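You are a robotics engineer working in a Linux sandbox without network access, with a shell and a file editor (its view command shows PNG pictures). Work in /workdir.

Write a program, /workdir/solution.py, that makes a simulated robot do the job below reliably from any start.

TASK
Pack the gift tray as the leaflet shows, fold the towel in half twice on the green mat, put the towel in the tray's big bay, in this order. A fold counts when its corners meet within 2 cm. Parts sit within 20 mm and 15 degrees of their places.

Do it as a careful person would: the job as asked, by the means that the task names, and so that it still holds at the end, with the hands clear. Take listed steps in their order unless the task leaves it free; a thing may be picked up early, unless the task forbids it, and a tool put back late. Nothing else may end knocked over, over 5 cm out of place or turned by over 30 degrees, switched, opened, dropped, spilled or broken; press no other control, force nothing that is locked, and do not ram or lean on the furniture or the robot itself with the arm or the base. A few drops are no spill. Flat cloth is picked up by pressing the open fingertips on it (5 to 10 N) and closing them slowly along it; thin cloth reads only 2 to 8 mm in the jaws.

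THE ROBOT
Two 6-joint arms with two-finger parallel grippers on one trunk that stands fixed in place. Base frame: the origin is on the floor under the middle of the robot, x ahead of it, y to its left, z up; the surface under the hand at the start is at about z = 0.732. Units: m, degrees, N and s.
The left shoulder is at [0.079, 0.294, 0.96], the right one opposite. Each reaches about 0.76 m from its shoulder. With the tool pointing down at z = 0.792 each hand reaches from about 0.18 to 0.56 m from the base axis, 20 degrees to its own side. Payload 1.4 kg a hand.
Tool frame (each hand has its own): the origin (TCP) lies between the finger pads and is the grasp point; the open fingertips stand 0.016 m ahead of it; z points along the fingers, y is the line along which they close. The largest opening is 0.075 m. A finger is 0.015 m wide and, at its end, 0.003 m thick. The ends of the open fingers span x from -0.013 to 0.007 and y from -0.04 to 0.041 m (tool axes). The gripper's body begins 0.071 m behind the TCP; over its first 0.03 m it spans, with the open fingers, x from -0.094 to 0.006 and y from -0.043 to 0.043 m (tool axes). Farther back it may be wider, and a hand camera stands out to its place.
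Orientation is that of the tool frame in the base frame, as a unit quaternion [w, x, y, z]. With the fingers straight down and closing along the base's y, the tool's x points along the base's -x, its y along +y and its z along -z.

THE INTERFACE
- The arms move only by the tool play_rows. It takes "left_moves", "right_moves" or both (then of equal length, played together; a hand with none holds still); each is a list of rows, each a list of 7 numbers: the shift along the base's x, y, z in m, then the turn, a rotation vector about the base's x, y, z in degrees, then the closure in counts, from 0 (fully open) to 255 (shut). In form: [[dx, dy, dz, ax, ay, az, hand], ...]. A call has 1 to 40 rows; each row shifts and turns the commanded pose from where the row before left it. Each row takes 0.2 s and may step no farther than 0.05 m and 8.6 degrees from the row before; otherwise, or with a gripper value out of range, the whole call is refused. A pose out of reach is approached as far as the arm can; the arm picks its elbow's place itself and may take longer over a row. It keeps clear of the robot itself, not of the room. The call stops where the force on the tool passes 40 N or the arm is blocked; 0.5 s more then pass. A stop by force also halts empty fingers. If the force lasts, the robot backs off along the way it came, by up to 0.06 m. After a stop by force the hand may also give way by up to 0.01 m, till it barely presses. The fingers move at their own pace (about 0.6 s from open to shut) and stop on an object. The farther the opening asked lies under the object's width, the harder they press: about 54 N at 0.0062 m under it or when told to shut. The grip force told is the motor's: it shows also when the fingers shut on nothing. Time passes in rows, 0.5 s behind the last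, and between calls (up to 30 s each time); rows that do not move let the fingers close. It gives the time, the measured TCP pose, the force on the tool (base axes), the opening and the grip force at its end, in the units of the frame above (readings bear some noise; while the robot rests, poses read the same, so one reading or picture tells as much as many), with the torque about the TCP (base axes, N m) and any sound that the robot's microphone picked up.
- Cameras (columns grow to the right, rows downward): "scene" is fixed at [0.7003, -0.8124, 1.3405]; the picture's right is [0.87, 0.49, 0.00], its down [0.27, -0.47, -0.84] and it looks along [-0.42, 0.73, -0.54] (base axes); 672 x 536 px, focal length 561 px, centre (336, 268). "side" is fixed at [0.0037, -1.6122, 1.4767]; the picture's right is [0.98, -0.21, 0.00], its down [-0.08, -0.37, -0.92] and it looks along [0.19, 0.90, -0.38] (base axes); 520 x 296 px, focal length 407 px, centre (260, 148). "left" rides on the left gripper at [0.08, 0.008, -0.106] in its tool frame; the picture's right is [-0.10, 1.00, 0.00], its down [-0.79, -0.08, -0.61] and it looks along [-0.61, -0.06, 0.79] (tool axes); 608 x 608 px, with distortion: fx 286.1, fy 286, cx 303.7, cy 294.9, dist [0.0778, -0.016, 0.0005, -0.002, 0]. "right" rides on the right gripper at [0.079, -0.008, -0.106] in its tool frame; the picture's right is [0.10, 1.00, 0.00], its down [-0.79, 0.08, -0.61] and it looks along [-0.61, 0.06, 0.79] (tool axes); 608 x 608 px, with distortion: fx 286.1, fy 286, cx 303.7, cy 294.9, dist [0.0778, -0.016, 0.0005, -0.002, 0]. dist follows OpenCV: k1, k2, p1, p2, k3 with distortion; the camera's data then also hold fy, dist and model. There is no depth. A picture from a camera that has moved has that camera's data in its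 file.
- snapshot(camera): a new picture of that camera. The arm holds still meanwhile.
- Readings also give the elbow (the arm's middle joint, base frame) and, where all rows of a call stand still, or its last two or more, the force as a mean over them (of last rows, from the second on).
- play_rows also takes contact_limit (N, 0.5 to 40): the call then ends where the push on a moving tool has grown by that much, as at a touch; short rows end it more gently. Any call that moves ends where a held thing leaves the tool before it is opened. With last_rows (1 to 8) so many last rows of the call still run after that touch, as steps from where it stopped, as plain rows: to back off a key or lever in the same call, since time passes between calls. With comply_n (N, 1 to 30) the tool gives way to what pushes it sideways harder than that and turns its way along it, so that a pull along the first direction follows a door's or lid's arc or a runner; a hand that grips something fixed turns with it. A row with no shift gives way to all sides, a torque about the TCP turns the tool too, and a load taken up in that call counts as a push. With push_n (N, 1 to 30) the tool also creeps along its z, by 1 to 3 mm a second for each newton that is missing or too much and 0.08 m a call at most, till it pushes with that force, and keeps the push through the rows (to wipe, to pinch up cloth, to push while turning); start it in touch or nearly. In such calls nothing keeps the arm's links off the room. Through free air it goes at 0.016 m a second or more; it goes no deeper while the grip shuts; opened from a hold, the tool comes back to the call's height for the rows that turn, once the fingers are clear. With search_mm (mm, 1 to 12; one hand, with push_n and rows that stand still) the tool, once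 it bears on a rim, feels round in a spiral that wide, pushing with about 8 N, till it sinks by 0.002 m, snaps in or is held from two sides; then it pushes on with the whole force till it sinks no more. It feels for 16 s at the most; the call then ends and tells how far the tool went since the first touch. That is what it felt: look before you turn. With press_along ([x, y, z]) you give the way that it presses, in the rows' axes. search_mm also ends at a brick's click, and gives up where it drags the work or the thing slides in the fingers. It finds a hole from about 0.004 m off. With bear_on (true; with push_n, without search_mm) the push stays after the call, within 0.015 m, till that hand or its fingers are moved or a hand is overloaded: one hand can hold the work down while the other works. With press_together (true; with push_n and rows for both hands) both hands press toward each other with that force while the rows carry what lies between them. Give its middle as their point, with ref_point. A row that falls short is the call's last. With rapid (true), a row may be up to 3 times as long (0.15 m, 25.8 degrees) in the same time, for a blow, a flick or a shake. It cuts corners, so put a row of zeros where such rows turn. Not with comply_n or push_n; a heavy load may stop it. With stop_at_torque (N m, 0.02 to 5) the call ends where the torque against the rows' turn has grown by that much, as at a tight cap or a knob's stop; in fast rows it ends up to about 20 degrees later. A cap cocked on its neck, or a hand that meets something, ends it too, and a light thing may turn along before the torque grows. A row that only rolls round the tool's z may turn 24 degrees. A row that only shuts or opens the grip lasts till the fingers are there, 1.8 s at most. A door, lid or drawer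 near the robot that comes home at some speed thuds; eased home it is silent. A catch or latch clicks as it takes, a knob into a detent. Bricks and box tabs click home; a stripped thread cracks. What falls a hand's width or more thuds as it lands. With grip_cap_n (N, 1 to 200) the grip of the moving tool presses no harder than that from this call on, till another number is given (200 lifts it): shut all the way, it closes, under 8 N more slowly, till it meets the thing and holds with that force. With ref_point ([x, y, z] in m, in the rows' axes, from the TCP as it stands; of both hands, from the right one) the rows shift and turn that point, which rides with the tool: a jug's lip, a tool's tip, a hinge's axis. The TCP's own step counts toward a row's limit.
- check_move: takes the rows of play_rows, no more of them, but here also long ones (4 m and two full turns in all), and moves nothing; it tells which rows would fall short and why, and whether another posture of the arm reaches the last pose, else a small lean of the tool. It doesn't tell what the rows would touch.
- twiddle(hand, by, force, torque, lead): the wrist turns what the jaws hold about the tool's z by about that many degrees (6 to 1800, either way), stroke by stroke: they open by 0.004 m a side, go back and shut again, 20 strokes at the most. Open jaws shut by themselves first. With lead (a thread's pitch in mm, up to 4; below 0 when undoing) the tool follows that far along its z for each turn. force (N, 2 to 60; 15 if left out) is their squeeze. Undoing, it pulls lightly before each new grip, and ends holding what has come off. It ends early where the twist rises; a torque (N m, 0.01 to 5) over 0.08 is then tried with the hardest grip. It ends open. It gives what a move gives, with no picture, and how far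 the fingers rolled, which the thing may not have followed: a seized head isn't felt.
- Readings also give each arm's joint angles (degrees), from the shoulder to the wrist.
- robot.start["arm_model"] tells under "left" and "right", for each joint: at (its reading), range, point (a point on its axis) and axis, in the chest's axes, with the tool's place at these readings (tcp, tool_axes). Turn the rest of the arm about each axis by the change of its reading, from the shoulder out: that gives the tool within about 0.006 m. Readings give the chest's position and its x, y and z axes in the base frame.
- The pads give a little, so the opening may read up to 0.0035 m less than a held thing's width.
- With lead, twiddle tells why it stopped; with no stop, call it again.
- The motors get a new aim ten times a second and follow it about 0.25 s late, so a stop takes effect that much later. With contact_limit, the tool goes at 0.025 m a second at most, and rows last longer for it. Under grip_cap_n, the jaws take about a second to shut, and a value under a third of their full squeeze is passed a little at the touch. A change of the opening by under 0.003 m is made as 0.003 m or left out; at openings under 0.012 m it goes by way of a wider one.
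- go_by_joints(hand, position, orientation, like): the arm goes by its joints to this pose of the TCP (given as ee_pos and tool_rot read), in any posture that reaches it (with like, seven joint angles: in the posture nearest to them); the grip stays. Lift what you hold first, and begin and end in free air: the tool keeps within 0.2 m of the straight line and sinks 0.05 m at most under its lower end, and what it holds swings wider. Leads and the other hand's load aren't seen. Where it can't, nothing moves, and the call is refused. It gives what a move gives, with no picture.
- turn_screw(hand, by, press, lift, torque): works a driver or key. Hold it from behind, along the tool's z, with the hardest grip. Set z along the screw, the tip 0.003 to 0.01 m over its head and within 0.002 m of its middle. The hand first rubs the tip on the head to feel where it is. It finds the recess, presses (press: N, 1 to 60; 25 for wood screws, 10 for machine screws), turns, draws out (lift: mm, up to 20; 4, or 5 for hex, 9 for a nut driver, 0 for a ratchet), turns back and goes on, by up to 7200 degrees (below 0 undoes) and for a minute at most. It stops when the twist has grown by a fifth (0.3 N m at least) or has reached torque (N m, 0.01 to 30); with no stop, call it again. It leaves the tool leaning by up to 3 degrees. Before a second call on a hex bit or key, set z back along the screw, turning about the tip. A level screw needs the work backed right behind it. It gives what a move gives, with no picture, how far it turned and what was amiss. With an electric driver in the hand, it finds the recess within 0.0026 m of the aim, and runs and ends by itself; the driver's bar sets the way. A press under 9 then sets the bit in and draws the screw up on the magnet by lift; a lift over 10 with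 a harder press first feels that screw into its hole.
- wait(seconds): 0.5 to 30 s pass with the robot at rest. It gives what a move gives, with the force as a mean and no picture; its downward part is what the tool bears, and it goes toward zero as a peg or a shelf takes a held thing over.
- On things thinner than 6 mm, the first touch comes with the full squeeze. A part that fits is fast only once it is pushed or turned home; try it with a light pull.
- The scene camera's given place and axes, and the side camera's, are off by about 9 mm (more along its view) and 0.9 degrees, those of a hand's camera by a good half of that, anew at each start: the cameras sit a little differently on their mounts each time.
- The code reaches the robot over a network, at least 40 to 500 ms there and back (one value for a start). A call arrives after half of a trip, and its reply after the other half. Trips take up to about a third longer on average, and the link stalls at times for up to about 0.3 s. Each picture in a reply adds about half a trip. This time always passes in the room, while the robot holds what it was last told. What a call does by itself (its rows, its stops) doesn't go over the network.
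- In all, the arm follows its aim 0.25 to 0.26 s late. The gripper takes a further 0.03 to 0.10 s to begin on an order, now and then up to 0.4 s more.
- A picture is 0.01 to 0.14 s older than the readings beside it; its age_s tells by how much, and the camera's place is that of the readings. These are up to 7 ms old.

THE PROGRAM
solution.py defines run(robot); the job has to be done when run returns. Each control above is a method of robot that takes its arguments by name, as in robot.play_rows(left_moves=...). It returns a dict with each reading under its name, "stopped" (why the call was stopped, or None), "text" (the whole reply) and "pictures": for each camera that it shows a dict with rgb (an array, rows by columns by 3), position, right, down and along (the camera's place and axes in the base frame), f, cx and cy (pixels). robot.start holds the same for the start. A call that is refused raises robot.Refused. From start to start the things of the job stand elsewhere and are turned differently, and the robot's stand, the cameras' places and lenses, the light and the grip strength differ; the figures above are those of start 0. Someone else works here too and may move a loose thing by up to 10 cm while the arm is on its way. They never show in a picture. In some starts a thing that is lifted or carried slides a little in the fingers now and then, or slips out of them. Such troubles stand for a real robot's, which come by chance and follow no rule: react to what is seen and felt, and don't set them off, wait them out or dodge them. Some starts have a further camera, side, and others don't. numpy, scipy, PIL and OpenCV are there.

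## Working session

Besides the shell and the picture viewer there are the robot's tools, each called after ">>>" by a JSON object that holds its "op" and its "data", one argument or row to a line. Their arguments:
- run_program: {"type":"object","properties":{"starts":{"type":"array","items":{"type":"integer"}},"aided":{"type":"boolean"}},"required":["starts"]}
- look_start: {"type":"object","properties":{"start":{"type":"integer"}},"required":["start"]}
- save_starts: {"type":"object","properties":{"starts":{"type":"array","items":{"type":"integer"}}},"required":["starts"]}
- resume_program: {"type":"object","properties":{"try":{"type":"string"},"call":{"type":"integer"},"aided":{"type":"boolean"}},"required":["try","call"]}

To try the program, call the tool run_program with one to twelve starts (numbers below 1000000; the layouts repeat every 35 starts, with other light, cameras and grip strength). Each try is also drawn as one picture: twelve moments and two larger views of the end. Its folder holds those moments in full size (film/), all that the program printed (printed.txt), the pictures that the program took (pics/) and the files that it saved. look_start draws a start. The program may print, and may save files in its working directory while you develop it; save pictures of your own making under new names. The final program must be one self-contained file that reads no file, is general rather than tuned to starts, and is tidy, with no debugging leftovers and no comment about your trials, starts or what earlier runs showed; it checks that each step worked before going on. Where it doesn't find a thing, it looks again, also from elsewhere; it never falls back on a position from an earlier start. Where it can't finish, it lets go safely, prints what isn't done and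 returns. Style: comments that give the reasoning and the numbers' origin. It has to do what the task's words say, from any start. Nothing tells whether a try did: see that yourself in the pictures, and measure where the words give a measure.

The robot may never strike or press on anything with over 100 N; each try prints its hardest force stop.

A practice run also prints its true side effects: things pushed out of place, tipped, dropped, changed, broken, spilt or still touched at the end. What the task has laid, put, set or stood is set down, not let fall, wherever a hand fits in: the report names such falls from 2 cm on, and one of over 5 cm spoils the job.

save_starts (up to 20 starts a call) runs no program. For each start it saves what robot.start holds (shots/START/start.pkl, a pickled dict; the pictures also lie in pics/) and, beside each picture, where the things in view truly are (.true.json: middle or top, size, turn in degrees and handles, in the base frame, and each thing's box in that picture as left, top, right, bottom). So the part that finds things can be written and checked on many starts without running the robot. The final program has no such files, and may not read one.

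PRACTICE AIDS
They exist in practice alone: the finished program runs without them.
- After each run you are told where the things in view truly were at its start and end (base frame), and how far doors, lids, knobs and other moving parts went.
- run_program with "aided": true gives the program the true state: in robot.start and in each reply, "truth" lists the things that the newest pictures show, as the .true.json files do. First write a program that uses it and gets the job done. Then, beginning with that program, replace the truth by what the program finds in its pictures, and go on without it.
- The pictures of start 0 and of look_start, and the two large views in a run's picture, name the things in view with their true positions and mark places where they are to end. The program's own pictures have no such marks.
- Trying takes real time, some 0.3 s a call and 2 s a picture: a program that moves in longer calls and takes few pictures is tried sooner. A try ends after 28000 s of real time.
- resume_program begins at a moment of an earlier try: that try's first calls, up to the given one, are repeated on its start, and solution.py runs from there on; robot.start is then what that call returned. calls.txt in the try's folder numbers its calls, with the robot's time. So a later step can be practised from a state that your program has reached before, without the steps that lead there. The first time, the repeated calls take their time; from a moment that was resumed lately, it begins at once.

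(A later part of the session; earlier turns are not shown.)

View /workdir/runs/032_start31/film.png

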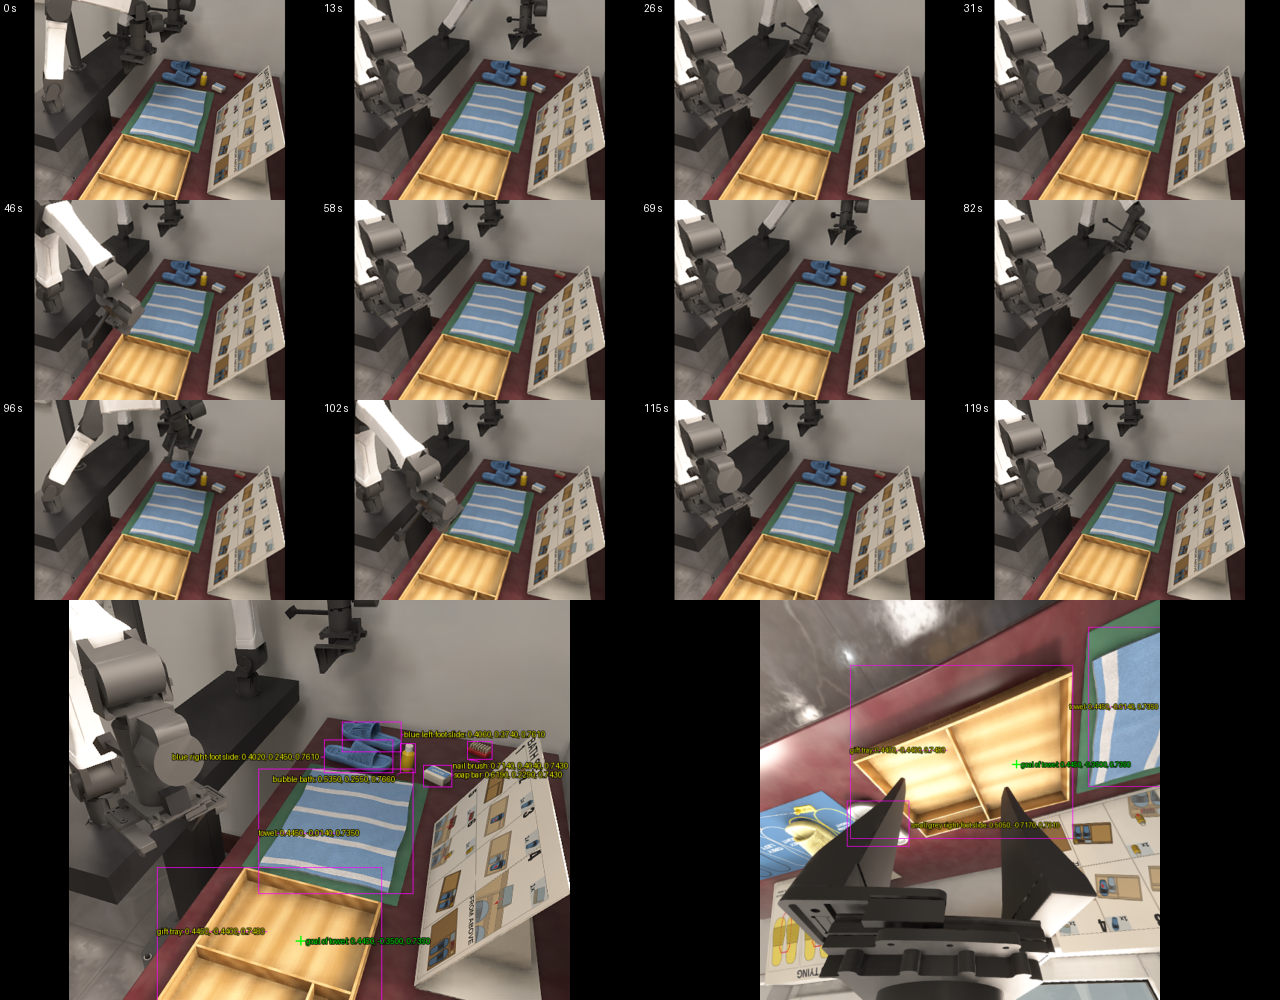

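```bash
cd /workdir; cat src/f_survey.py; cat src/h_scene.py
```

```text
# ---------------------------------------------------------------------------------------------
# Getting to know the workplace
# ---------------------------------------------------------------------------------------------

MAT_COLOUR = np.array([77.0, 111.0, 88.0])     # the mat in white light: every camera's reference
COARSE_TO_FINE = (30, 30, 20, 15, 10, 6, 4, 3, 2, 1.5, 1, 1, 1)
LEAFLET_HALF = np.array([0.0965, 0.210])      # its footprint; it leans back and is 0.265 high
LEAFLET = np.array([(x, y, z) for y in (-0.222, 0.222)       # with 12 mm to spare all round
                    for x, z in ((-0.114, 0), (0.0, 0.275), (0.04, 0.275), (0.109, 0))])


def look_around(arms, places):
    views = []
    for hand in HANDS:
        for place in places[hand]:
            if arms.follow({hand: joint_line(arms.joints[hand], posture(hand, *place))}):
                raise Trouble(f"the {hand} arm was stopped while looking around")
            views.append(arms.picture(hand))
        arms.follow({hand: joint_line(arms.joints[hand], PARKED[hand])})
    return views


def calibrate(arms, views):
    """Calibrate from scratch on these views; tells whether mat and tray were found and fit."""
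    calibration = arms.calibration = Calibration()
    for hand in HANDS:
        own = [view for view in views if view.hand == hand]
        green = np.vstack([view.colours[opened(view.green & view.clear, 2)] for view in own])
        if len(green) < 2000:
            return False
        arms.gains[hand] = arms.gains[hand] * MAT_COLOUR / np.median(green, axis=0)
        calibration.set_mount(hand, *fit_mount(hand, own))
        for view in own:
            arms.prepare(view)
    mat = find_rectangle(TABLE_GRID.gather(views, MAT_Z, lambda v: 1.0 * v.green - v.table), MAT_HALF)
    calibration.state[Calibration.MAT] = mat * (1e3, 1e3, 1)
    # The mat alone settles the arms well enough to look for the tray; then both count.
    typical, spread = calibration.state.copy(), calibration.covariance.copy()
    calibration.refine(views, COARSE_TO_FINE, with_tray=False)
    typical[Calibration.TRAY] = calibration.state[Calibration.TRAY] = rough_tray(views)
    calibration.covariance = spread
    return all(map(fits_well, calibration.refine(views, COARSE_TO_FINE[3:], expected=typical)))


def rough_tray(views):
    """The tray is where wood is seen and no view shows the table or the mat."""
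    evidence = TABLE_GRID.gather(views, 0.75, lambda v: 1.0 * v.wood - 5 * opened(v.table | v.green, 2))
    return find_rectangle(evidence, TRAY_HALF) * (1e3, 1e3, 1)


def tray_misfit(view, place):
    """Of the strips along a tray's outline, the share that shows table inside it or wood outside."""
    pixels = np.argwhere(view.clear[::6, ::6]) * 6
    rays = view.rays(pixels[:, ::-1])
    misses = outline_misses(view.camera, rays, place, TRAY_HALF, [TABLE_Z, TRAY_TOP_Z])
    steep = unit(rays) @ view.camera[2, :3] < -0.5
    strips = tuple(pixels[steep & (np.abs(np.abs(misses) - 25) < 15)].T)
    outside = misses[steep & (np.abs(np.abs(misses) - 25) < 15)] > 0
    wrong = np.where(outside, view.wood[strips], (view.table | view.green)[strips])
    return wrong.sum() / (len(wrong) + 100)


def fits_well(misses):
    return len(misses) > 200 and np.median(misses) < 0.8


def find_surroundings(views, calibration):
    """The tall things next to the work, as convex solids: the leaflet, and the wall on the left.

    Both stand where no view shows the table.
    """
    local = TABLE_GRID.local(calibration.mat)
    seen = TABLE_GRID.gather(views, TABLE_Z, lambda view: opened(view.table | view.green, 2)) > 0.5
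    seen |= (np.abs(local) < MAT_HALF).all(-1)
    seen |= (np.abs(TABLE_GRID.local(calibration.tray)) < TRAY_HALF + 0.01).all(-1)
    beyond_mat = (local[..., 0] > MAT_HALF[0]) & (np.abs(local[..., 1]) < 0.6)
    # The leaflet faces the robot. What lies behind its ridge is hidden anyway and tells nothing.
    evidence = np.where(seen, -1.0, beyond_mat & (local[..., 0] < MAT_HALF[0] + LEAFLET_HALF[0] * 2.5))
    x, y, yaw = find_rectangle(evidence, LEAFLET_HALF, np.arange(-30, 31, 1.5))
    leaflet = carry(flat_pose(x, y, TABLE_Z, yaw), LEAFLET)
    # The table ends along the mat's short side, where the share of it seen drops off. A skirting
    # board keeps it 17 mm from the wall.
    ys = local[seen & (np.abs(local[..., 0] - 0.08) < 0.25), 1]
    wall_y = max(np.arange(MAT_HALF[1] + 0.1, 0.8, 0.002),
                 key=lambda y: np.sum(np.sign(y - ys) * np.maximum(1 - np.abs(y - ys) / 0.04, 0)))
    wall = carry(calibration.mat, box_corners((-0.6, wall_y + 0.014, 0), (0.7, wall_y + 0.4, 1)))
    return [leaflet, wall, carry(calibration.tray, NEIGHBOURS)]


def find_stripes(views, calibration):
    """The towel's white stripes, each as the points of a thin solid with 4 mm to spare."""
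    grid = Grid(calibration.mat[:2, 3] - 0.25, calibration.mat[:2, 3] + 0.25, 0.002)
    white = grid.gather(views, TOWEL_Z, lambda view: 1.0 - 2 * (view.green | view.blue | view.table)) > 0
    white &= (np.abs(grid.local(calibration.mat)) < MAT_HALF).all(-1)
    labels, count = ndimage.label(grown(opened(white, 1), 2))
    stripes = [grid.points[labels == k + 1] for k in range(count)]
    return [np.vstack([np.c_[points, np.full(len(points), z)] for z in (MAT_Z, MAT_Z + 0.003)])
            for points in stripes if len(points) > 200]


def survey(arms):
    """Look around and calibrate. Returns the views."""
    arms.follow({"right": joint_line(arms.joints["right"], PARKED["right"])})
    arms.follow({"left": joint_line(arms.joints["left"], PARKED["left"])})
    views = look_around(arms, SURVEY)
    if not calibrate(arms, views):
        # Look again, from a little higher and with the hands turned.
        views = look_around(arms, {hand: [(x, y, z + 0.02, heading - 10, tilt, bank)
                                          for x, y, z, heading, tilt, bank in SURVEY[hand]]
                                   for hand in HANDS})
        if not calibrate(arms, views):
            raise Trouble("the mat and the tray were not found")
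    return views


# ---------------------------------------------------------------------------------------------
# Keeping track of the parts
# ---------------------------------------------------------------------------------------------

Match = collections.namedtuple("Match", "score pose quality seen")
# How far (m, degrees) a part may plausibly be from where it is expected, along and about x, y, z.
STANDING = (0.02, 0.02, 0, 0, 0, 20)
LEANING = (0.02, 0.02, 0.01, 15, 15, 20)
IN_JAWS = (0.008, 0.001, 0.008, 1.5, 8, 1.5)      # in tool axes: it slides and turns between the pads
GOOD_MATCH = 0.2         # mean evidence under a silhouette: about 0.3 to 1 on the part, under 0 beside it
SAFE_Z = 0.835           # with the TCP this high, the fingertips clear the tallest part
SIGHT_LINE = rot_y(-15)[:, 2]       # in tool axes: from the camera, well clear of the fingertips


class Scene:
    """Where things are, and how to look at them."""

    def __init__(self, arms):
        self.arms = arms
        self.parts = make_parts()
        self.surroundings, self.stripes = [], []

    def fixtures(self):
        calibration = self.arms.calibration
        solids = [carry(calibration.tray, corners) for corners in TRAY_SOLIDS]
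        solids.append(carry(calibration.mat, box_corners((*-MAT_HALF, -0.002), (*MAT_HALF, 0))))
        solids.append(carry(calibration.mat, box_corners((*-TOWEL_HALF, 0), (*TOWEL_HALF, TOWEL_Z - MAT_Z))))
        return solids

    def others(self, part):
        return [other for other in self.parts if other is not part and other.pose is not None]

    def space(self, without=None):
        parts = [corners for part in self.others(without) for corners in part.solids()]
        return Space(self.fixtures() + parts + self.surroundings + ROBOT_SOLIDS)

    def backdrop(self, without=None):
        """What the cameras see around a part, from back to front."""
        calibration = self.arms.calibration
        solids = [Solid(carry(calibration.mat, TABLE_CLOUD), "table")]
        solids += [Solid(carry(calibration.mat, MAT_CLOUD), "mat", "cloth")]
        solids += [Solid(points, "mat", "cloth", "stripe") for points in self.stripes]
        solids += [Solid(carry(calibration.tray, cloud), "wood") for cloud in TRAY_CLOUDS]
        solids += [Solid(corners) for corners in self.surroundings[::2]]     # leaflet, neighbours: any colour
        for part in self.others(without):
            solids += [Solid(corners, colour) for corners, (colour, _) in zip(part.solids(), part.pieces)]
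        return solids

    def in_tray(self, frame):
        return (np.abs(carry(inverse(self.arms.calibration.tray), frame[:3, 3])[:2]) < TRAY_HALF).all()

    def is_packed(self, part):
        """Within 13 mm and 10 degrees of its place: the task's 20 and 15, less the eyes' error."""
        place = self.arms.calibration.tray @ flat_pose(*part.place, 0, part.turns[0])
        return (part.pose is not None and part.is_near(place, 0.013, 10)
                and abs(part.pose[2, 3] - TRAY_FLOOR_Z) < 0.006)

    def rested(self, part, frame):
        """This pose, lowered or raised till the part stands on what is under its middle."""
        on_mat = np.abs(carry(inverse(self.arms.calibration.mat) @ frame, part.middle)[:2])
        ground = (TRAY_FLOOR_Z if self.in_tray(frame) else TOWEL_Z if (on_mat < TOWEL_HALF).all()
                  else MAT_Z if (on_mat < MAT_HALF).all() else TABLE_Z)
        return shifted(frame, (ground - carry(frame, part.corners)[:, 2].min()) * UP)

    # ---- Taking pictures

    def go(self, hand, joints, opening=OPEN):
        """Take one hand to these joint angles, the other having got out of its way."""
        space = self.space()
        for other in HANDS:
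            if other != hand:
                self.arms.travel(other, PARKED[other], space)
        self.arms.travel(hand, joints, space, opening)

    def look(self, hand):
        """A picture. It refines the calibration and shows whether the tray has been moved."""
        calibration, view = self.arms.calibration, self.arms.picture(hand)
        if tray_misfit(view, calibration.place(Calibration.TRAY)) > 0.15:
            self.follow_tray(view)
        calibration.refine([view], (3, 2, 1, 1))
        return view

    def follow_tray(self, view):
        """Find the tray anew, if this view leaves no doubt where it is; what is in it goes along."""
        calibration = self.arms.calibration
        before, packed = calibration.tray, [part for part in self.others(None) if self.in_tray(part.pose)]
        trial = copy.deepcopy(calibration)
        trial.reset(Calibration.TRAY, rough_tray([view]), np.diag([20, 20, 4]) ** 2)
        trial.refine([view], COARSE_TO_FINE)
        if tray_misfit(view, trial.place(Calibration.TRAY)) < 0.05 and gap(before, trial.tray)[0] < 0.12:
            calibration.state, calibration.covariance = trial.state, trial.covariance
            for part in packed:
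                part.pose = calibration.tray @ inverse(before) @ part.pose

    def look_at(self, target, distance=0.24, unlike=None, steep=False):
        """A picture of a point from well above it; if asked, from straight above or unlike a given view."""
        arms, space, options = self.arms, self.space(), []
        for hand, heading, tilt, extra in itertools.product(HANDS, range(0, 360, 20), (-15, 0, 15, 30), (0, 0.08)):
            axes = tool_axes(heading, tilt)
            ray = axes @ SIGHT_LINE
            tool = pose(target - (distance + extra) * ray - axes @ nominal_mount(hand)[:3, 3], axes)
            joints = arms.calibration.rough_joints(hand, tool)
            if joint_room(joints) > 4 and tool[2, 3] > SAFE_Z:
                cost = 20 / joint_room(joints) + (joints[5] / 70) ** 2 + ((tilt - 5) / 25) ** 2
                cost += np.abs(joints - arms.joints[hand]).max() / 100 + 40 * extra
                cost += 10 * steep * np.linalg.norm(ray[:2])
                if unlike is not None:
                    cost -= 8 * min(np.linalg.norm(ray - unit(target - unlike.camera[:3, 3])), 0.8)
                options.append((cost, hand, joints, target - np.linspace(0.1, distance)[:, None] * ray))
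        for _, hand, joints, sight in sorted(options, key=lambda option: option[0]):
            if (space.headroom(sight, 0.0) > 0 and arms.headroom(hand, joints, space, 0.015, OPEN) > 0.015
                    and arms.route(hand, joints, space, OPEN) is not None):
                self.go(hand, joints)
                return self.look(hand)
        return None

    # ---- Finding parts in them

    def match(self, part, frame, views, solids, spreads=STANDING, axes=np.eye(3)):
        """The pose near this one that fits the views best, and how well it does."""
        for _ in range(3):
            screens = [facing_screen(view, part, frame, solids) for view in views]
            before, (frame, score) = frame, polish(part, frame, screens, axes, spreads)
            if part.round:      # a turn about its own axis cannot be seen
                frame = frame @ flat_pose(0, 0, 0, -yaw_of(inverse(before) @ frame))
            if gap(before, frame)[0] < 0.008:
                break
        areas = np.array([screen.areas(part, frame) for screen in screens]) + 1e-9
        return Match(score, frame, score / areas[:, 0].sum(), (areas[:, 0] / areas[:, 1]).max())

    def in_jaws(self, part, held, squeeze, view):
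        """The pose in the tool frame of a part that was held like this, squeezed to this share."""
        squeezed, solids = view.tool @ np.diag([1, squeeze, 1, 1]) @ held, self.backdrop(part)
        match, sunk = (self.match(part, shifted(squeezed, -depth * UP), [view], solids, IN_JAWS, view.tool[:3, :3])
                       for depth in (0.0, 0.016))
        # Having slid far down is the less likely, so it has to fit better by a fifth.
        screen, depth = facing_screen(view, part, squeezed, solids), carry(squeezed - sunk.pose, part.middle)[2]
        if depth > 0.012 and screen.score(part, sunk.pose) > 1.2 * abs(screen.score(part, match.pose)):
            match = sunk
        elif match.quality < 0.45:      # too little of it shows to tell
            return held
        return inverse(view.tool) @ match.pose @ np.linalg.inv(squeezed) @ view.tool @ held

    def match_anyhow(self, part, views, spot, solids, attitudes):
        """The best match near a spot, with the part turned in any way about the vertical."""
        matches = []
        for attitude, first in itertools.product(attitudes, (0, 180)):      # heel and toe look much alike
            turns = [rot_z(first + yaw) @ attitude for yaw in range(0, 180, 10)]
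            frames = [self.rested(part, pose(spot - turn @ part.middle, turn)) for turn in turns]
            best = sweep(part, views, frames, solids)
            matches.append(self.match(part, self.rested(part, best), views, solids))
        # Fallen over is the less likely, so it has to fit better by a twentieth.
        return max(matches, key=lambda match: match.score * (1.05 if match.pose[2, 2] > 0.9 else 1))

    def find(self, part, views, around, reach, attitudes=(np.eye(3),)):
        """The best match within reach of a point; None if there is no good one."""
        solids, matches = self.backdrop(part), []
        middle = np.r_[around[:2], TABLE_Z + part.middle[2]]
        for spot in likely_spots(part, views, middle, reach, solids)[:3]:
            near = [view for view in sorted(views, key=lambda view: -view.shows(spot))[:4] if view.shows(spot)]
            if near:
                matches.append(self.match_anyhow(part, near, spot, solids, attitudes))
        matches = [match for match in matches if match.quality > GOOD_MATCH and match.seen > 0.4]
        return max(matches, key=lambda match: match.quality, default=None)

    def examine(self, part, spot, view):
        """Add a view of a spot from another side; tells whether the part is there, however it lies."""
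        views = [view, self.look_at(spot, unlike=view) or view]
        flat = self.find(part, views, spot, 0.04, [np.eye(3)] + part.topples)
        if flat:
            part.pose = self.flat_or_leaning(part, flat, views)
        return bool(flat)

    def flat_or_leaning(self, part, flat, views):
        """Two views tell whether a part that matches lying flat does so, or leans on something."""
        leaning = self.match(part, flat.pose, views, self.backdrop(part), LEANING)
        raised = carry(leaning.pose, part.middle)[2] - carry(flat.pose, part.middle)[2]
        return leaning.pose if raised > 0.004 and leaning.score > 1.03 * flat.score else flat.pose

    def inspect(self, part, view):
        """Add a view from another side to see how a part has come to rest."""
        views = [view, self.look_at(carry(part.pose, part.middle), unlike=view) or view]
        part.pose = self.flat_or_leaning(part, self.match(part, part.pose, views, self.backdrop(part)), views)

    def search(self, part):
        """Look for a part in more and more places, beginning where it was last."""
        calibration = self.arms.calibration
        for hand in HANDS:      # nothing low may move while it is not known where the part is
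            if self.arms.tool(hand)[2, 3] < SAFE_Z - 0.01:
                self.arms.rise(hand, SAFE_Z - self.arms.tool(hand)[2, 3])
        spots = [carry(calibration.mat, (x, y, 0.015))
                 for y in (0.41, 0.27, 0.08, -0.12, -0.33, -0.52) for x in (-0.08, 0.08, 0.24 if y > 0.2 else 0)]
        if part.hint is not None:
            spots.sort(key=lambda spot: np.linalg.norm(spot - part.hint))
            spots.insert(0, np.r_[part.hint[:2], spots[0][2]])
        for spot in spots:
            view = self.look_at(spot, 0.28)
            match = view and self.find(part, [view], spot, 0.16, [np.eye(3)] + part.topples)
            spot = match and carry(match.pose, part.middle)
            if match and self.examine(part, spot, view if view.shows(spot) > 3.5 else self.look_at(spot) or view):
                if part.hint is not None and np.linalg.norm(carry(part.pose, part.middle) - part.hint) < 0.01:
                    part.false_alarms += 1
                return
        raise Trouble(f"the {part.name} was not found")

    def recheck(self, part, view):
        """Update a part from a close view. Tells whether it and its neighbours are still there."""
        match = self.match(part, part.pose, [view], self.backdrop(part))
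        if match.quality < GOOD_MATCH or gap(part.pose, match.pose)[0] > 0.015:
            part.lose()
            return False
        part.pose = match.pose
        for other in self.others(part):
            middle = carry(other.pose, other.middle)
            if other.false_alarms < 2 and view.shows(middle) > 3 and gap(other.pose, part.pose)[0] < 0.2:
                match = self.match(other, other.pose, [view], self.backdrop(other))
                if match.seen > 0.6 and (match.quality < GOOD_MATCH or gap(other.pose, match.pose)[0] > 0.015):
                    other.lose()
                    return False
        return True

    def tell_slides_apart(self, views):
        """Read LEFT and RIGHT on the heels, from nearer if need be, and name the slides by that."""
        slides, lead = self.parts[:2], 0.0
        for attempt in range(3):
            for slide, sign in zip(slides, (1, -1)):
                heel = carry(slide.pose, WORD_MIDDLE)
                if attempt:
                    views = [self.look_at(heel, 0.2, views[-1] if attempt > 1 else None) or views[-1]]
                # A word that is there correlates by 0.45 to 0.9, anything else by 0.33 at most.
                scores = [read_heel(view, slide.pose) for view in views if view.shows(heel)]
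                lead += sum(sign * (left - right) for left, right in scores if max(left, right) > 0.45)
            if abs(lead) > 0.4:
                break
        if abs(lead) < 0.2:
            raise Trouble("the left slide cannot be told from the right one")
        if lead < 0:
            slides[0].pose, slides[1].pose = slides[1].pose, slides[0].pose

    def explore(self):
        """Calibrate, and find everything. The parts are expected to the left of the mat."""
        views = survey(self.arms)
        calibration = self.arms.calibration
        self.surroundings = find_surroundings(views, calibration)
        self.stripes = find_stripes(views, calibration)
        for part in sorted(self.parts, key=lambda part: -part.radius):      # large ones hide small ones
            match = self.find(part, views, carry(calibration.mat, (0.08, 0.28, 0)), 0.28)
            if match and match.quality > 0.55:
                part.pose = match.pose
            else:
                part.hint = match and carry(match.pose, part.middle)
                self.search(part)
        self.tell_slides_apart(views)
```

```bash
cd /workdir; cat src/b_calib.py
```

```text
# ---------------------------------------------------------------------------------------------
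# Pictures
# ---------------------------------------------------------------------------------------------

def sample(image, pixels):
    """Bilinear values of an image at a two-dimensional array of pixel positions."""
    pixels = pixels.astype(np.float32)
    return cv2.remap(image, pixels[..., 0], pixels[..., 1], cv2.INTER_LINEAR,
                     borderMode=cv2.BORDER_CONSTANT)


def disc(radius):
    return cv2.getStructuringElement(cv2.MORPH_ELLIPSE, (2 * radius + 1, 2 * radius + 1))


def grown(mask, radius):
    return cv2.dilate(mask.astype(np.uint8), disc(radius)) > 0


def opened(mask, radius):
    return cv2.morphologyEx(mask.astype(np.uint8), cv2.MORPH_OPEN, disc(radius)) > 0


def fill_hull(image, pixels, value):
    hull = cv2.convexHull(np.round(np.clip(pixels, -3e4, 3e4) * 16).astype(np.int32))
    cv2.fillConvexPoly(image, hull, value, cv2.LINE_8, 4)


def outline_points(colours, inside, outside, least_area):
    """Points, to a fraction of a pixel, where a region of one kind borders on another."""
    inside = opened(inside, 1).astype(np.uint8)
    height, width = inside.shape
    steps = np.arange(-4, 4.01, 0.5)
    found = [np.zeros((0, 2))]
    for contour in cv2.findContours(inside, cv2.RETR_LIST, cv2.CHAIN_APPROX_NONE)[0]:
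        if cv2.contourArea(contour) < least_area:
            continue
        points = contour[:, 0].astype(float)
        along = unit(np.roll(points, -5, 0) - np.roll(points, 5, 0))
        points, normals = points[::3], np.c_[-along[::3, 1], along[::3, 0]]
        keep = (points.min(1) > 7) & (points[:, 0] < width - 8) & (points[:, 1] < height - 8)
        beside = np.round(points + 5 * normals).astype(int)
        keep[keep] = outside[beside[keep, 1], beside[keep, 0]]
        points, normals = points[keep], normals[keep]
        if not len(points):
            continue
        # The edge lies where the share of the inner colour along the normal adds up to.
        values = sample(colours, points[:, None] + normals[:, None] * steps[:, None])
        outer = values[:, -2:].mean(1)
        step = values[:, :2].mean(1) - outer
        share = np.einsum("nkc,nc->nk", values - outer[:, None], step)
        share = np.clip(share / ((step ** 2).sum(1)[:, None] + 1e-6), 0, 1)
        found.append(points + normals * (share.sum(1) * 0.5 - 4.25)[:, None])
    return np.vstack(found)


class View:
    """One picture with its lens and its place; for a hand camera also the arm's state."""

    def __init__(self, picture, hand=None, joints=None, slack=None, opening=None):
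        self.rgb = picture["rgb"]
        self.height, self.width = self.rgb.shape[:2]
        self.focus = np.array([picture["f"], picture.get("fy", picture["f"])], float)
        self.centre = np.array([picture["cx"], picture["cy"]], float)
        self.distortion = np.array(picture.get("dist", np.zeros(5)), float)
        u, _, v = np.linalg.svd(np.array([picture[k] for k in ("right", "down", "along")]).T)
        self.camera = pose(picture["position"], u @ v)
        self.hand, self.joints, self.slack, self.opening = hand, joints, slack, opening
        self.tool = None
        self.clear = np.ones((self.height, self.width), bool)    # not hidden by the own hand

    def classify(self, gains):
        """Sort the pixels by colour shares, which shade and exposure leave alone."""
        self.colours = cv2.GaussianBlur(self.rgb.astype(np.float32), (0, 0), 1.0)
        self.colours = self.colours * gains.astype(np.float32) + 4     # 4 calms the dark pixels
        self.brightness = self.colours.sum(2)
        self.shares = self.colours / self.brightness[..., None]
        self.steps = np.hypot(*np.gradient(np.log(self.brightness)))      # per pixel
        r, g, b = np.moveaxis(self.shares, 2, 0)
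        self.green = (g - r > 0.04) & (g - b > 0.02)
        self.wood = (g - b > 0.075) & (r - g > 0.035) & (g - b < 0.14 + 0.6 * (r - g))
        self.table = (r - g > 0.05) & (g - b < 0.045)
        self.blue = (b - r > 0.07) & (b > g)

    def pixels_of(self, local):
        """Pixels of points in the camera's frame; those behind it land far outside."""
        x, y = np.moveaxis(local[..., :2] / np.maximum(local[..., 2:], 1e-4), -1, 0)
        k1, k2, p1, p2, k3 = self.distortion
        r2 = np.minimum(x * x + y * y, 2.6)      # the lens model ends at the picture's corners
        radial = 1 + r2 * (k1 + r2 * (k2 + r2 * k3))
        xc, yc = np.clip(x, -1.6, 1.6), np.clip(y, -1.6, 1.6)
        bent = np.stack([x * radial + 2 * p1 * xc * yc + p2 * (r2 + 2 * xc * xc),
                         y * radial + p1 * (r2 + 2 * yc * yc) + 2 * p2 * xc * yc], -1)
        return bent * self.focus + self.centre

    def project(self, points):
        return self.pixels_of((np.asarray(points, float) - self.camera[:3, 3]) @ self.camera[:3, :3])

    def depths(self, points):
        return (np.asarray(points, float) - self.camera[:3, 3]) @ self.camera[:3, 2]

    def shows(self, point):
        """How large things look at this point (1/m); 0 if it is out of sight."""
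        column, row = np.round(self.project(point)).astype(int)
        inside = 20 < column < self.width - 20 and 20 < row < self.height - 20
        return 1 / np.linalg.norm(point - self.camera[:3, 3]) if inside and self.clear[row, column] else 0.0

    def rays(self, pixels):
        """Directions through pixels, in the camera's frame, scaled to a depth of 1."""
        pixels = np.asarray(pixels, float).reshape(-1, 2)
        rays = np.c_[(pixels - self.centre) / self.focus, np.ones(len(pixels))]
        for _ in range(6):
            rays[:, :2] += (pixels - self.pixels_of(rays)) / self.focus / 1.1
        return rays

    def on_plane(self, pixels, z):
        rays = self.rays(pixels) @ self.camera[:3, :3].T
        depth = (z - self.camera[2, 3]) / np.minimum(rays[:, 2:], -1e-3)
        return self.camera[:3, 3] + rays * depth

    def mask_hand(self, mount):
        """Mark what the fingers and the gripper's body hide."""
        hidden = np.zeros((self.height, self.width), np.uint8)
        to_camera = inverse(mount)
        for side in (-1, 1):
            finger = self.pixels_of(carry(to_camera, finger_points(self.opening, side)))
            for first in range(0, len(finger) - 1, 3):
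                fill_hull(hidden, finger[first:first + 4].reshape(-1, 2), 1)
        # Everything below the fingers' bases in the picture is the gripper, or of no use.
        edge = [(FINGER_NEAR_X, y, -0.053) for y in np.linspace(-0.11, 0.11, 12)]
        below = np.vstack([self.pixels_of(carry(to_camera, edge)),
                           [(2 * self.width, 2 * self.height), (-self.width, 2 * self.height)]])
        cv2.fillPoly(hidden, [np.round(below).astype(np.int32)], 1)
        self.clear = ~grown(hidden, 3)

    def fixture_edges(self):
        """Rays along the outlines of the mat and of the tray."""
        table = self.table & self.clear
        mat = outline_points(self.colours, self.green & self.clear, table, 300)
        tray = outline_points(self.colours, self.wood & self.clear,
                              table | (self.green & self.clear), 3000)
        return self.rays(mat), self.rays(tray)


class Grid:
    """A map of the table top as an array with x along its rows and y along its columns."""

    def __init__(self, low, high, cell):
        self.low, self.cell = np.array(low, float), cell
        xs, ys = (np.arange(a, b, cell) for a, b in zip(low, high))
        self.points = np.stack(np.meshgrid(xs, ys, indexing="ij"), -1)
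        self.shape = self.points.shape[:2]

    def lookup(self, view, z):
        """The pixel of every cell at height z."""
        return view.project(np.dstack([self.points, np.full(self.shape, z)]))

    def gather(self, views, z, layer):
        """Per cell, the sum over the views of layer(view) where the cell is in sight."""
        return sum(sample((layer(view) * view.clear).astype(np.float32), self.lookup(view, z))
                   for view in views)

    def index(self, points):
        cells = np.round((np.asarray(points)[..., :2] - self.low) / self.cell).astype(int)
        return (np.clip(cells[..., 0], 0, self.shape[0] - 1),
                np.clip(cells[..., 1], 0, self.shape[1] - 1))

    def local(self, frame):
        """The cells' x and y in a frame that lies flat."""
        return (self.points - frame[:2, 3]) @ frame[:2, :2]


TABLE_GRID = Grid((0.0, -0.95), (1.0, 0.85), 0.005)


def find_rectangle(evidence, half, yaws=range(-88, 92, 4)):
    """The place (x, y, yaw) of a rectangle of known size with most evidence in it, least around."""
    border = 0.025
    reach = int(np.linalg.norm(half + border) / TABLE_GRID.cell) + 1
    offsets = np.stack(np.mgrid[-reach:reach + 1, -reach:reach + 1], -1) * TABLE_GRID.cell
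    best = (-math.inf, None)
    for yaw in yaws:
        outside = (np.abs(offsets @ rot_z(yaw)[:2, :2]) - half).max(-1)
        inside, around = outside <= 0, (outside > 0) & (outside <= border)
        score = cv2.filter2D(np.clip(evidence, -1, 1).astype(np.float32), -1,
                             (inside / inside.sum() - around / around.sum() / 2).astype(np.float32),
                             borderType=cv2.BORDER_CONSTANT)
        cell = np.unravel_index(score.argmax(), score.shape)
        if score[cell] > best[0]:
            best = (score[cell], np.append(TABLE_GRID.points[cell], yaw))
    return best[1]


# ---------------------------------------------------------------------------------------------
# Calibration
# ---------------------------------------------------------------------------------------------

# Per arm: joint offsets (degrees), sag (degrees per N m), turn (degrees) and shift (mm) of its
# base, turn and shift of the camera on its mount. Typical values and spreads of this robot:
OFFSET, SAG, BASE_TURN, BASE_SHIFT = slice(0, 6), slice(6, 12), slice(12, 15), slice(15, 18)
MOUNT_TURN, MOUNT_SHIFT, MOUNT = slice(18, 21), slice(21, 24), slice(18, 24)
ARM_TYPICAL = np.array([0] * 6 + [0, 0.04, 0.1, 0.65, 1.0, 0] + [0, -0.8, 0] + [0] * 9, float)
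ARM_SPREAD = np.array([0.8, 1.2, 1.2, 2.5, 2.0, 1.2] + [0.01, 0.08, 0.15, 0.5, 0.6, 0.5]
                      + [0.3, 0.5, 0.3] + [8, 4, 4] + [0.6] * 3 + [5, 5, 9], float)
BACKLASH = np.array([0.12, 0.07, 0.03, 0.02, 0.04, 0.03])    # degrees that a joint trails
JOINT_SCATTER = 0.06    # degrees per joint that this model leaves unexplained
EDGE_NOISE = 1.2        # px; far above the scatter, as neighbouring edge points err together


def nominal_mount(hand):
    """The hand camera's pose in the tool frame, as the robot's description gives it."""
    side = MIRROR[hand]
    along = unit(np.array([-0.609, 0.060 * side, 0.791]))
    right = unit(np.cross(along, np.cross([0.098 * side, 0.995, 0.0], along)))
    return pose((0.0795, -0.0077 * side, -0.1063), np.c_[right, np.cross(along, right), along])


def moved_mount(hand, change):
    mount = nominal_mount(hand)
    return pose(mount[:3, 3] + change[3:] * 1e-3, rotation(change[:3]) @ mount[:3, :3])


def fit_mount(hand, views):
    """Find the camera on its mount from the outline of the open fingers in its own pictures.

    Averaged over the views, the background is a coloured blur and the fingers stay dark grey.
    Returns the mount's turn and shift, and their covariance.
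    """
    view = views[0]
    image = np.mean([3 * v.colours.max(2) - 2 * v.colours.min(2) for v in views], axis=0)
    image = np.log(image).astype(np.float32)
    starts, ends = [], []
    for side in (-1, 1):
        finger = finger_points(OPEN, side)
        # Round the silhouette: up the near outer edge, over the tip, down the far inner edge.
        line = np.vstack([finger[10::-1, 0], finger[:1, 3], finger[:7, 2]])[::side]
        for a, b in zip(line, line[1:]):
            count = 1 + int(np.linalg.norm(b - a) / 0.002)
            starts += [a + (b - a) * (k + 0.4) / count for k in range(count)]
            ends += [a + (b - a) * (k + 0.6) / count for k in range(count)]

    def outline(change):
        to_camera = inverse(moved_mount(hand, change))
        a, b = (view.pixels_of(carry(to_camera, points)) for points in (starts, ends))
        along = unit(b - a)
        return (a + b) / 2, np.c_[-along[:, 1], along[:, 0]]

    def contrast(shift):
        points, normals = outline(np.r_[0, 0, 0, shift])
        values = sample(image, points[:, None] + normals[:, None] * np.array([[-4], [4]]))
        return np.clip(values[:, 1] - values[:, 0], -0.5, 0.5).mean()

    # The mount is mostly off along the view, so search that way farthest.
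    axes = nominal_mount(hand)[:3, :3]
    shifts = itertools.product(np.arange(-15, 16, 2.5), np.arange(-15, 16, 2.5), range(-28, 29, 4))
    change = np.r_[0, 0, 0, max((axes @ shift for shift in shifts), key=contrast)]
    prior = np.diag(ARM_SPREAD[MOUNT] ** -2)
    for reach in (7, 5, 3, 2, 2):
        points, normals = outline(change)
        steps = np.arange(-reach, reach + 0.01, 0.5)
        rise = np.diff(np.exp(sample(image, points[:, None] + normals[:, None] * steps[:, None])))
        weights = np.maximum(rise - 0.4 * rise.max(1, keepdims=True), 0) + 1e-9
        misses = weights @ (steps[1:] - 0.25) / weights.sum(1)
        slopes = np.array([((outline(change + 0.01 * e)[0] - points) * normals).sum(1) / 0.01
                           for e in np.eye(6)]).T
        trust = 1 / (1 + (2 * misses / reach) ** 2) / 2.0 ** 2
        information = slopes.T @ (slopes * trust[:, None]) + prior
        change = change + np.linalg.solve(information, slopes.T @ (trust * misses) - prior @ change)
    return change, np.linalg.inv(information)


def outline_misses(camera, rays, place, half, heights):
    """By how many pixels rays pass outside the silhouette of an upright box at (x, y, yaw)."""
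    rays = rays @ camera[:3, :3].T
    sides = []
    for z in heights:
        depth = (z - camera[2, 3]) / np.minimum(rays[:, 2:], -1e-3)
        local = (camera[:2, 3] + rays[:, :2] * depth - place[:2]) @ rot_z(place[2])[:2, :2]
        sides.append(np.c_[local - half, -local - half] / depth)
    return 286 * np.min(sides, axis=0).max(1)


class Calibration:
    """What is known of both arms' errors and of where the mat and the tray lie.

    Every picture that shows their outlines refines it, as in a Kalman filter.
    """
    ARM = {"left": slice(0, 24), "right": slice(24, 48)}
    MAT, TRAY = slice(48, 51), slice(51, 54)      # x and y in mm, yaw in degrees

    def __init__(self):
        self.state = np.r_[ARM_TYPICAL, ARM_TYPICAL, np.zeros(6)]
        self.covariance = np.diag(np.r_[ARM_SPREAD, ARM_SPREAD, [40, 40, 8] * 2] ** 2)

    def place(self, which):
        return self.state[which] * (1e-3, 1e-3, 1)

    @property
    def mat(self):
        x, y, yaw = self.place(self.MAT)
        return flat_pose(x, y, MAT_Z, yaw)

    @property
    def tray(self):
        x, y, yaw = self.place(self.TRAY)
        return flat_pose(x, y, TRAY_FLOOR_Z, yaw)

    def reset(self, which, values, covariance):
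        self.state[which] = values
        self.covariance[which, :] = self.covariance[:, which] = 0
        self.covariance[which, which] = covariance

    def set_mount(self, hand, change, covariance):
        first = self.ARM[hand].start
        self.reset(slice(first + MOUNT.start, first + MOUNT.stop), change, covariance)

    def mount(self, hand):
        return moved_mount(hand, self.state[self.ARM[hand]][MOUNT])

    def base(self, hand):
        errors = self.state[self.ARM[hand]]
        turn = rotation(errors[BASE_TURN])
        return pose(ARM_BASE[hand] - turn @ ARM_BASE[hand] + errors[BASE_SHIFT] * 1e-3, turn)

    def joint_errors(self, hand, joints):
        errors = self.state[self.ARM[hand]]
        return errors[OFFSET] + errors[SAG] * gravity_torques(*arm_chain(hand, joints))

    def true_tool(self, hand, joints, slack=0.0):
        """Where the tool truly is at these joint readings."""
        true_joints = joints + self.joint_errors(hand, joints) + slack
        return self.base(hand) @ arm_chain(hand, true_joints)[0]

    def rough_joints(self, hand, tools):
        """For an array of tool poses, the joint readings, leaving out the arm's sag."""
        return solve_arm(hand, inverse(self.base(hand)) @ tools) - self.state[self.ARM[hand]][OFFSET]

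    def joints_for(self, hand, tool):
        """The joint readings at which the tool truly has this pose; NaN if it is out of reach."""
        joints = self.rough_joints(hand, tool)
        if np.isnan(joints).any():
            return joints
        return joints - self.state[self.ARM[hand]][SAG] * gravity_torques(*arm_chain(hand, joints))

    def locate(self, view, scatter=0.0):
        view.tool = self.true_tool(view.hand, view.joints, view.slack + scatter)
        view.camera = view.tool @ self.mount(view.hand)

    def camera_slopes(self, view):
        """How each error of the arm turns (degrees) and shifts (mm) the view's camera."""
        chain = arm_chain(view.hand, view.joints)

        def turns(axes, points):
            return np.c_[axes, np.cross(axes, view.camera[:3, 3] - points) * math.radians(1e3)].T

        def shifts(axes):
            return np.c_[np.zeros((3, 3)), axes].T

        joints, tool = turns(chain[2], chain[1]), view.tool[:3, :3].T
        return np.hstack([joints, joints * gravity_torques(*chain),
                          turns(np.eye(3), ARM_BASE[view.hand]), shifts(np.eye(3)),
                          turns(tool, view.camera[:3, 3]), shifts(tool)])

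    def misses(self, view, edges, change=np.zeros(12)):
        """Misses of the mat's and the tray's outline, after a change of camera and places."""
        camera = pose(view.camera[:3, 3] + change[3:6] * 1e-3,
                      rotation(change[:3]) @ view.camera[:3, :3])
        mat, tray = (self.place(which) + step * (1e-3, 1e-3, 1)
                     for which, step in ((self.MAT, change[6:9]), (self.TRAY, change[9:])))
        return (outline_misses(camera, edges[0], mat, MAT_HALF, [MAT_Z]),
                outline_misses(camera, edges[1], tray, TRAY_HALF, [TABLE_Z, TRAY_TOP_Z]))

    def refine(self, views, tolerances, with_tray=True, expected=None):
        """Fit the state to the outlines in the views, with ever tighter tolerances (px).

        The state is expected to be as it is, unless told otherwise. Returns the remaining misses
        on the mat and on the tray.
        """
        edges = [(mat, tray if with_tray else tray[:0]) for mat, tray in map(View.fixture_edges, views)]
        size = len(self.state)
        estimate = np.r_[self.state, np.zeros(6 * len(views))]
        before = estimate if expected is None else np.r_[expected, estimate[size:]]
        prior = np.eye(len(before)) / JOINT_SCATTER ** 2
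        prior[:size, :size] = np.linalg.inv(self.covariance)
        for tolerance in tolerances:
            information, pull = prior.copy(), prior @ (before - estimate)
            for k, view in enumerate(views):
                own = slice(size + 6 * k, size + 6 * k + 6)
                self.locate(view, estimate[own])
                misses = np.concatenate(self.misses(view, edges[k]))
                slopes = np.array([np.concatenate(self.misses(view, edges[k], 0.01 * e)) - misses
                                   for e in np.eye(12)]).T / 0.01
                trust = 1 / (1 + (misses / tolerance) ** 2) ** 2
                trust /= max(EDGE_NOISE, tolerance / 2) ** 2
                link = np.zeros((12, len(before)))
                link[:6, self.ARM[view.hand]] = self.camera_slopes(view)
                link[:6, own] = link[:6, self.ARM[view.hand]][:, OFFSET]
                link[6:, self.MAT.start:size] = np.eye(6)
                information += link.T @ (slopes.T @ (slopes * trust[:, None])) @ link
                pull -= link.T @ (slopes.T @ (trust * misses))
            estimate = estimate + np.linalg.solve(information, pull)
            self.state = estimate[:size].copy()
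        self.covariance = np.linalg.inv(information)[:size, :size]
        for k, view in enumerate(views):
            self.locate(view, estimate[size + 6 * k:size + 6 * k + 6])
        misses = [self.misses(view, edge) for view, edge in zip(views, edges)]
        return [np.abs(np.concatenate(kind)) for kind in zip(*misses)]
```

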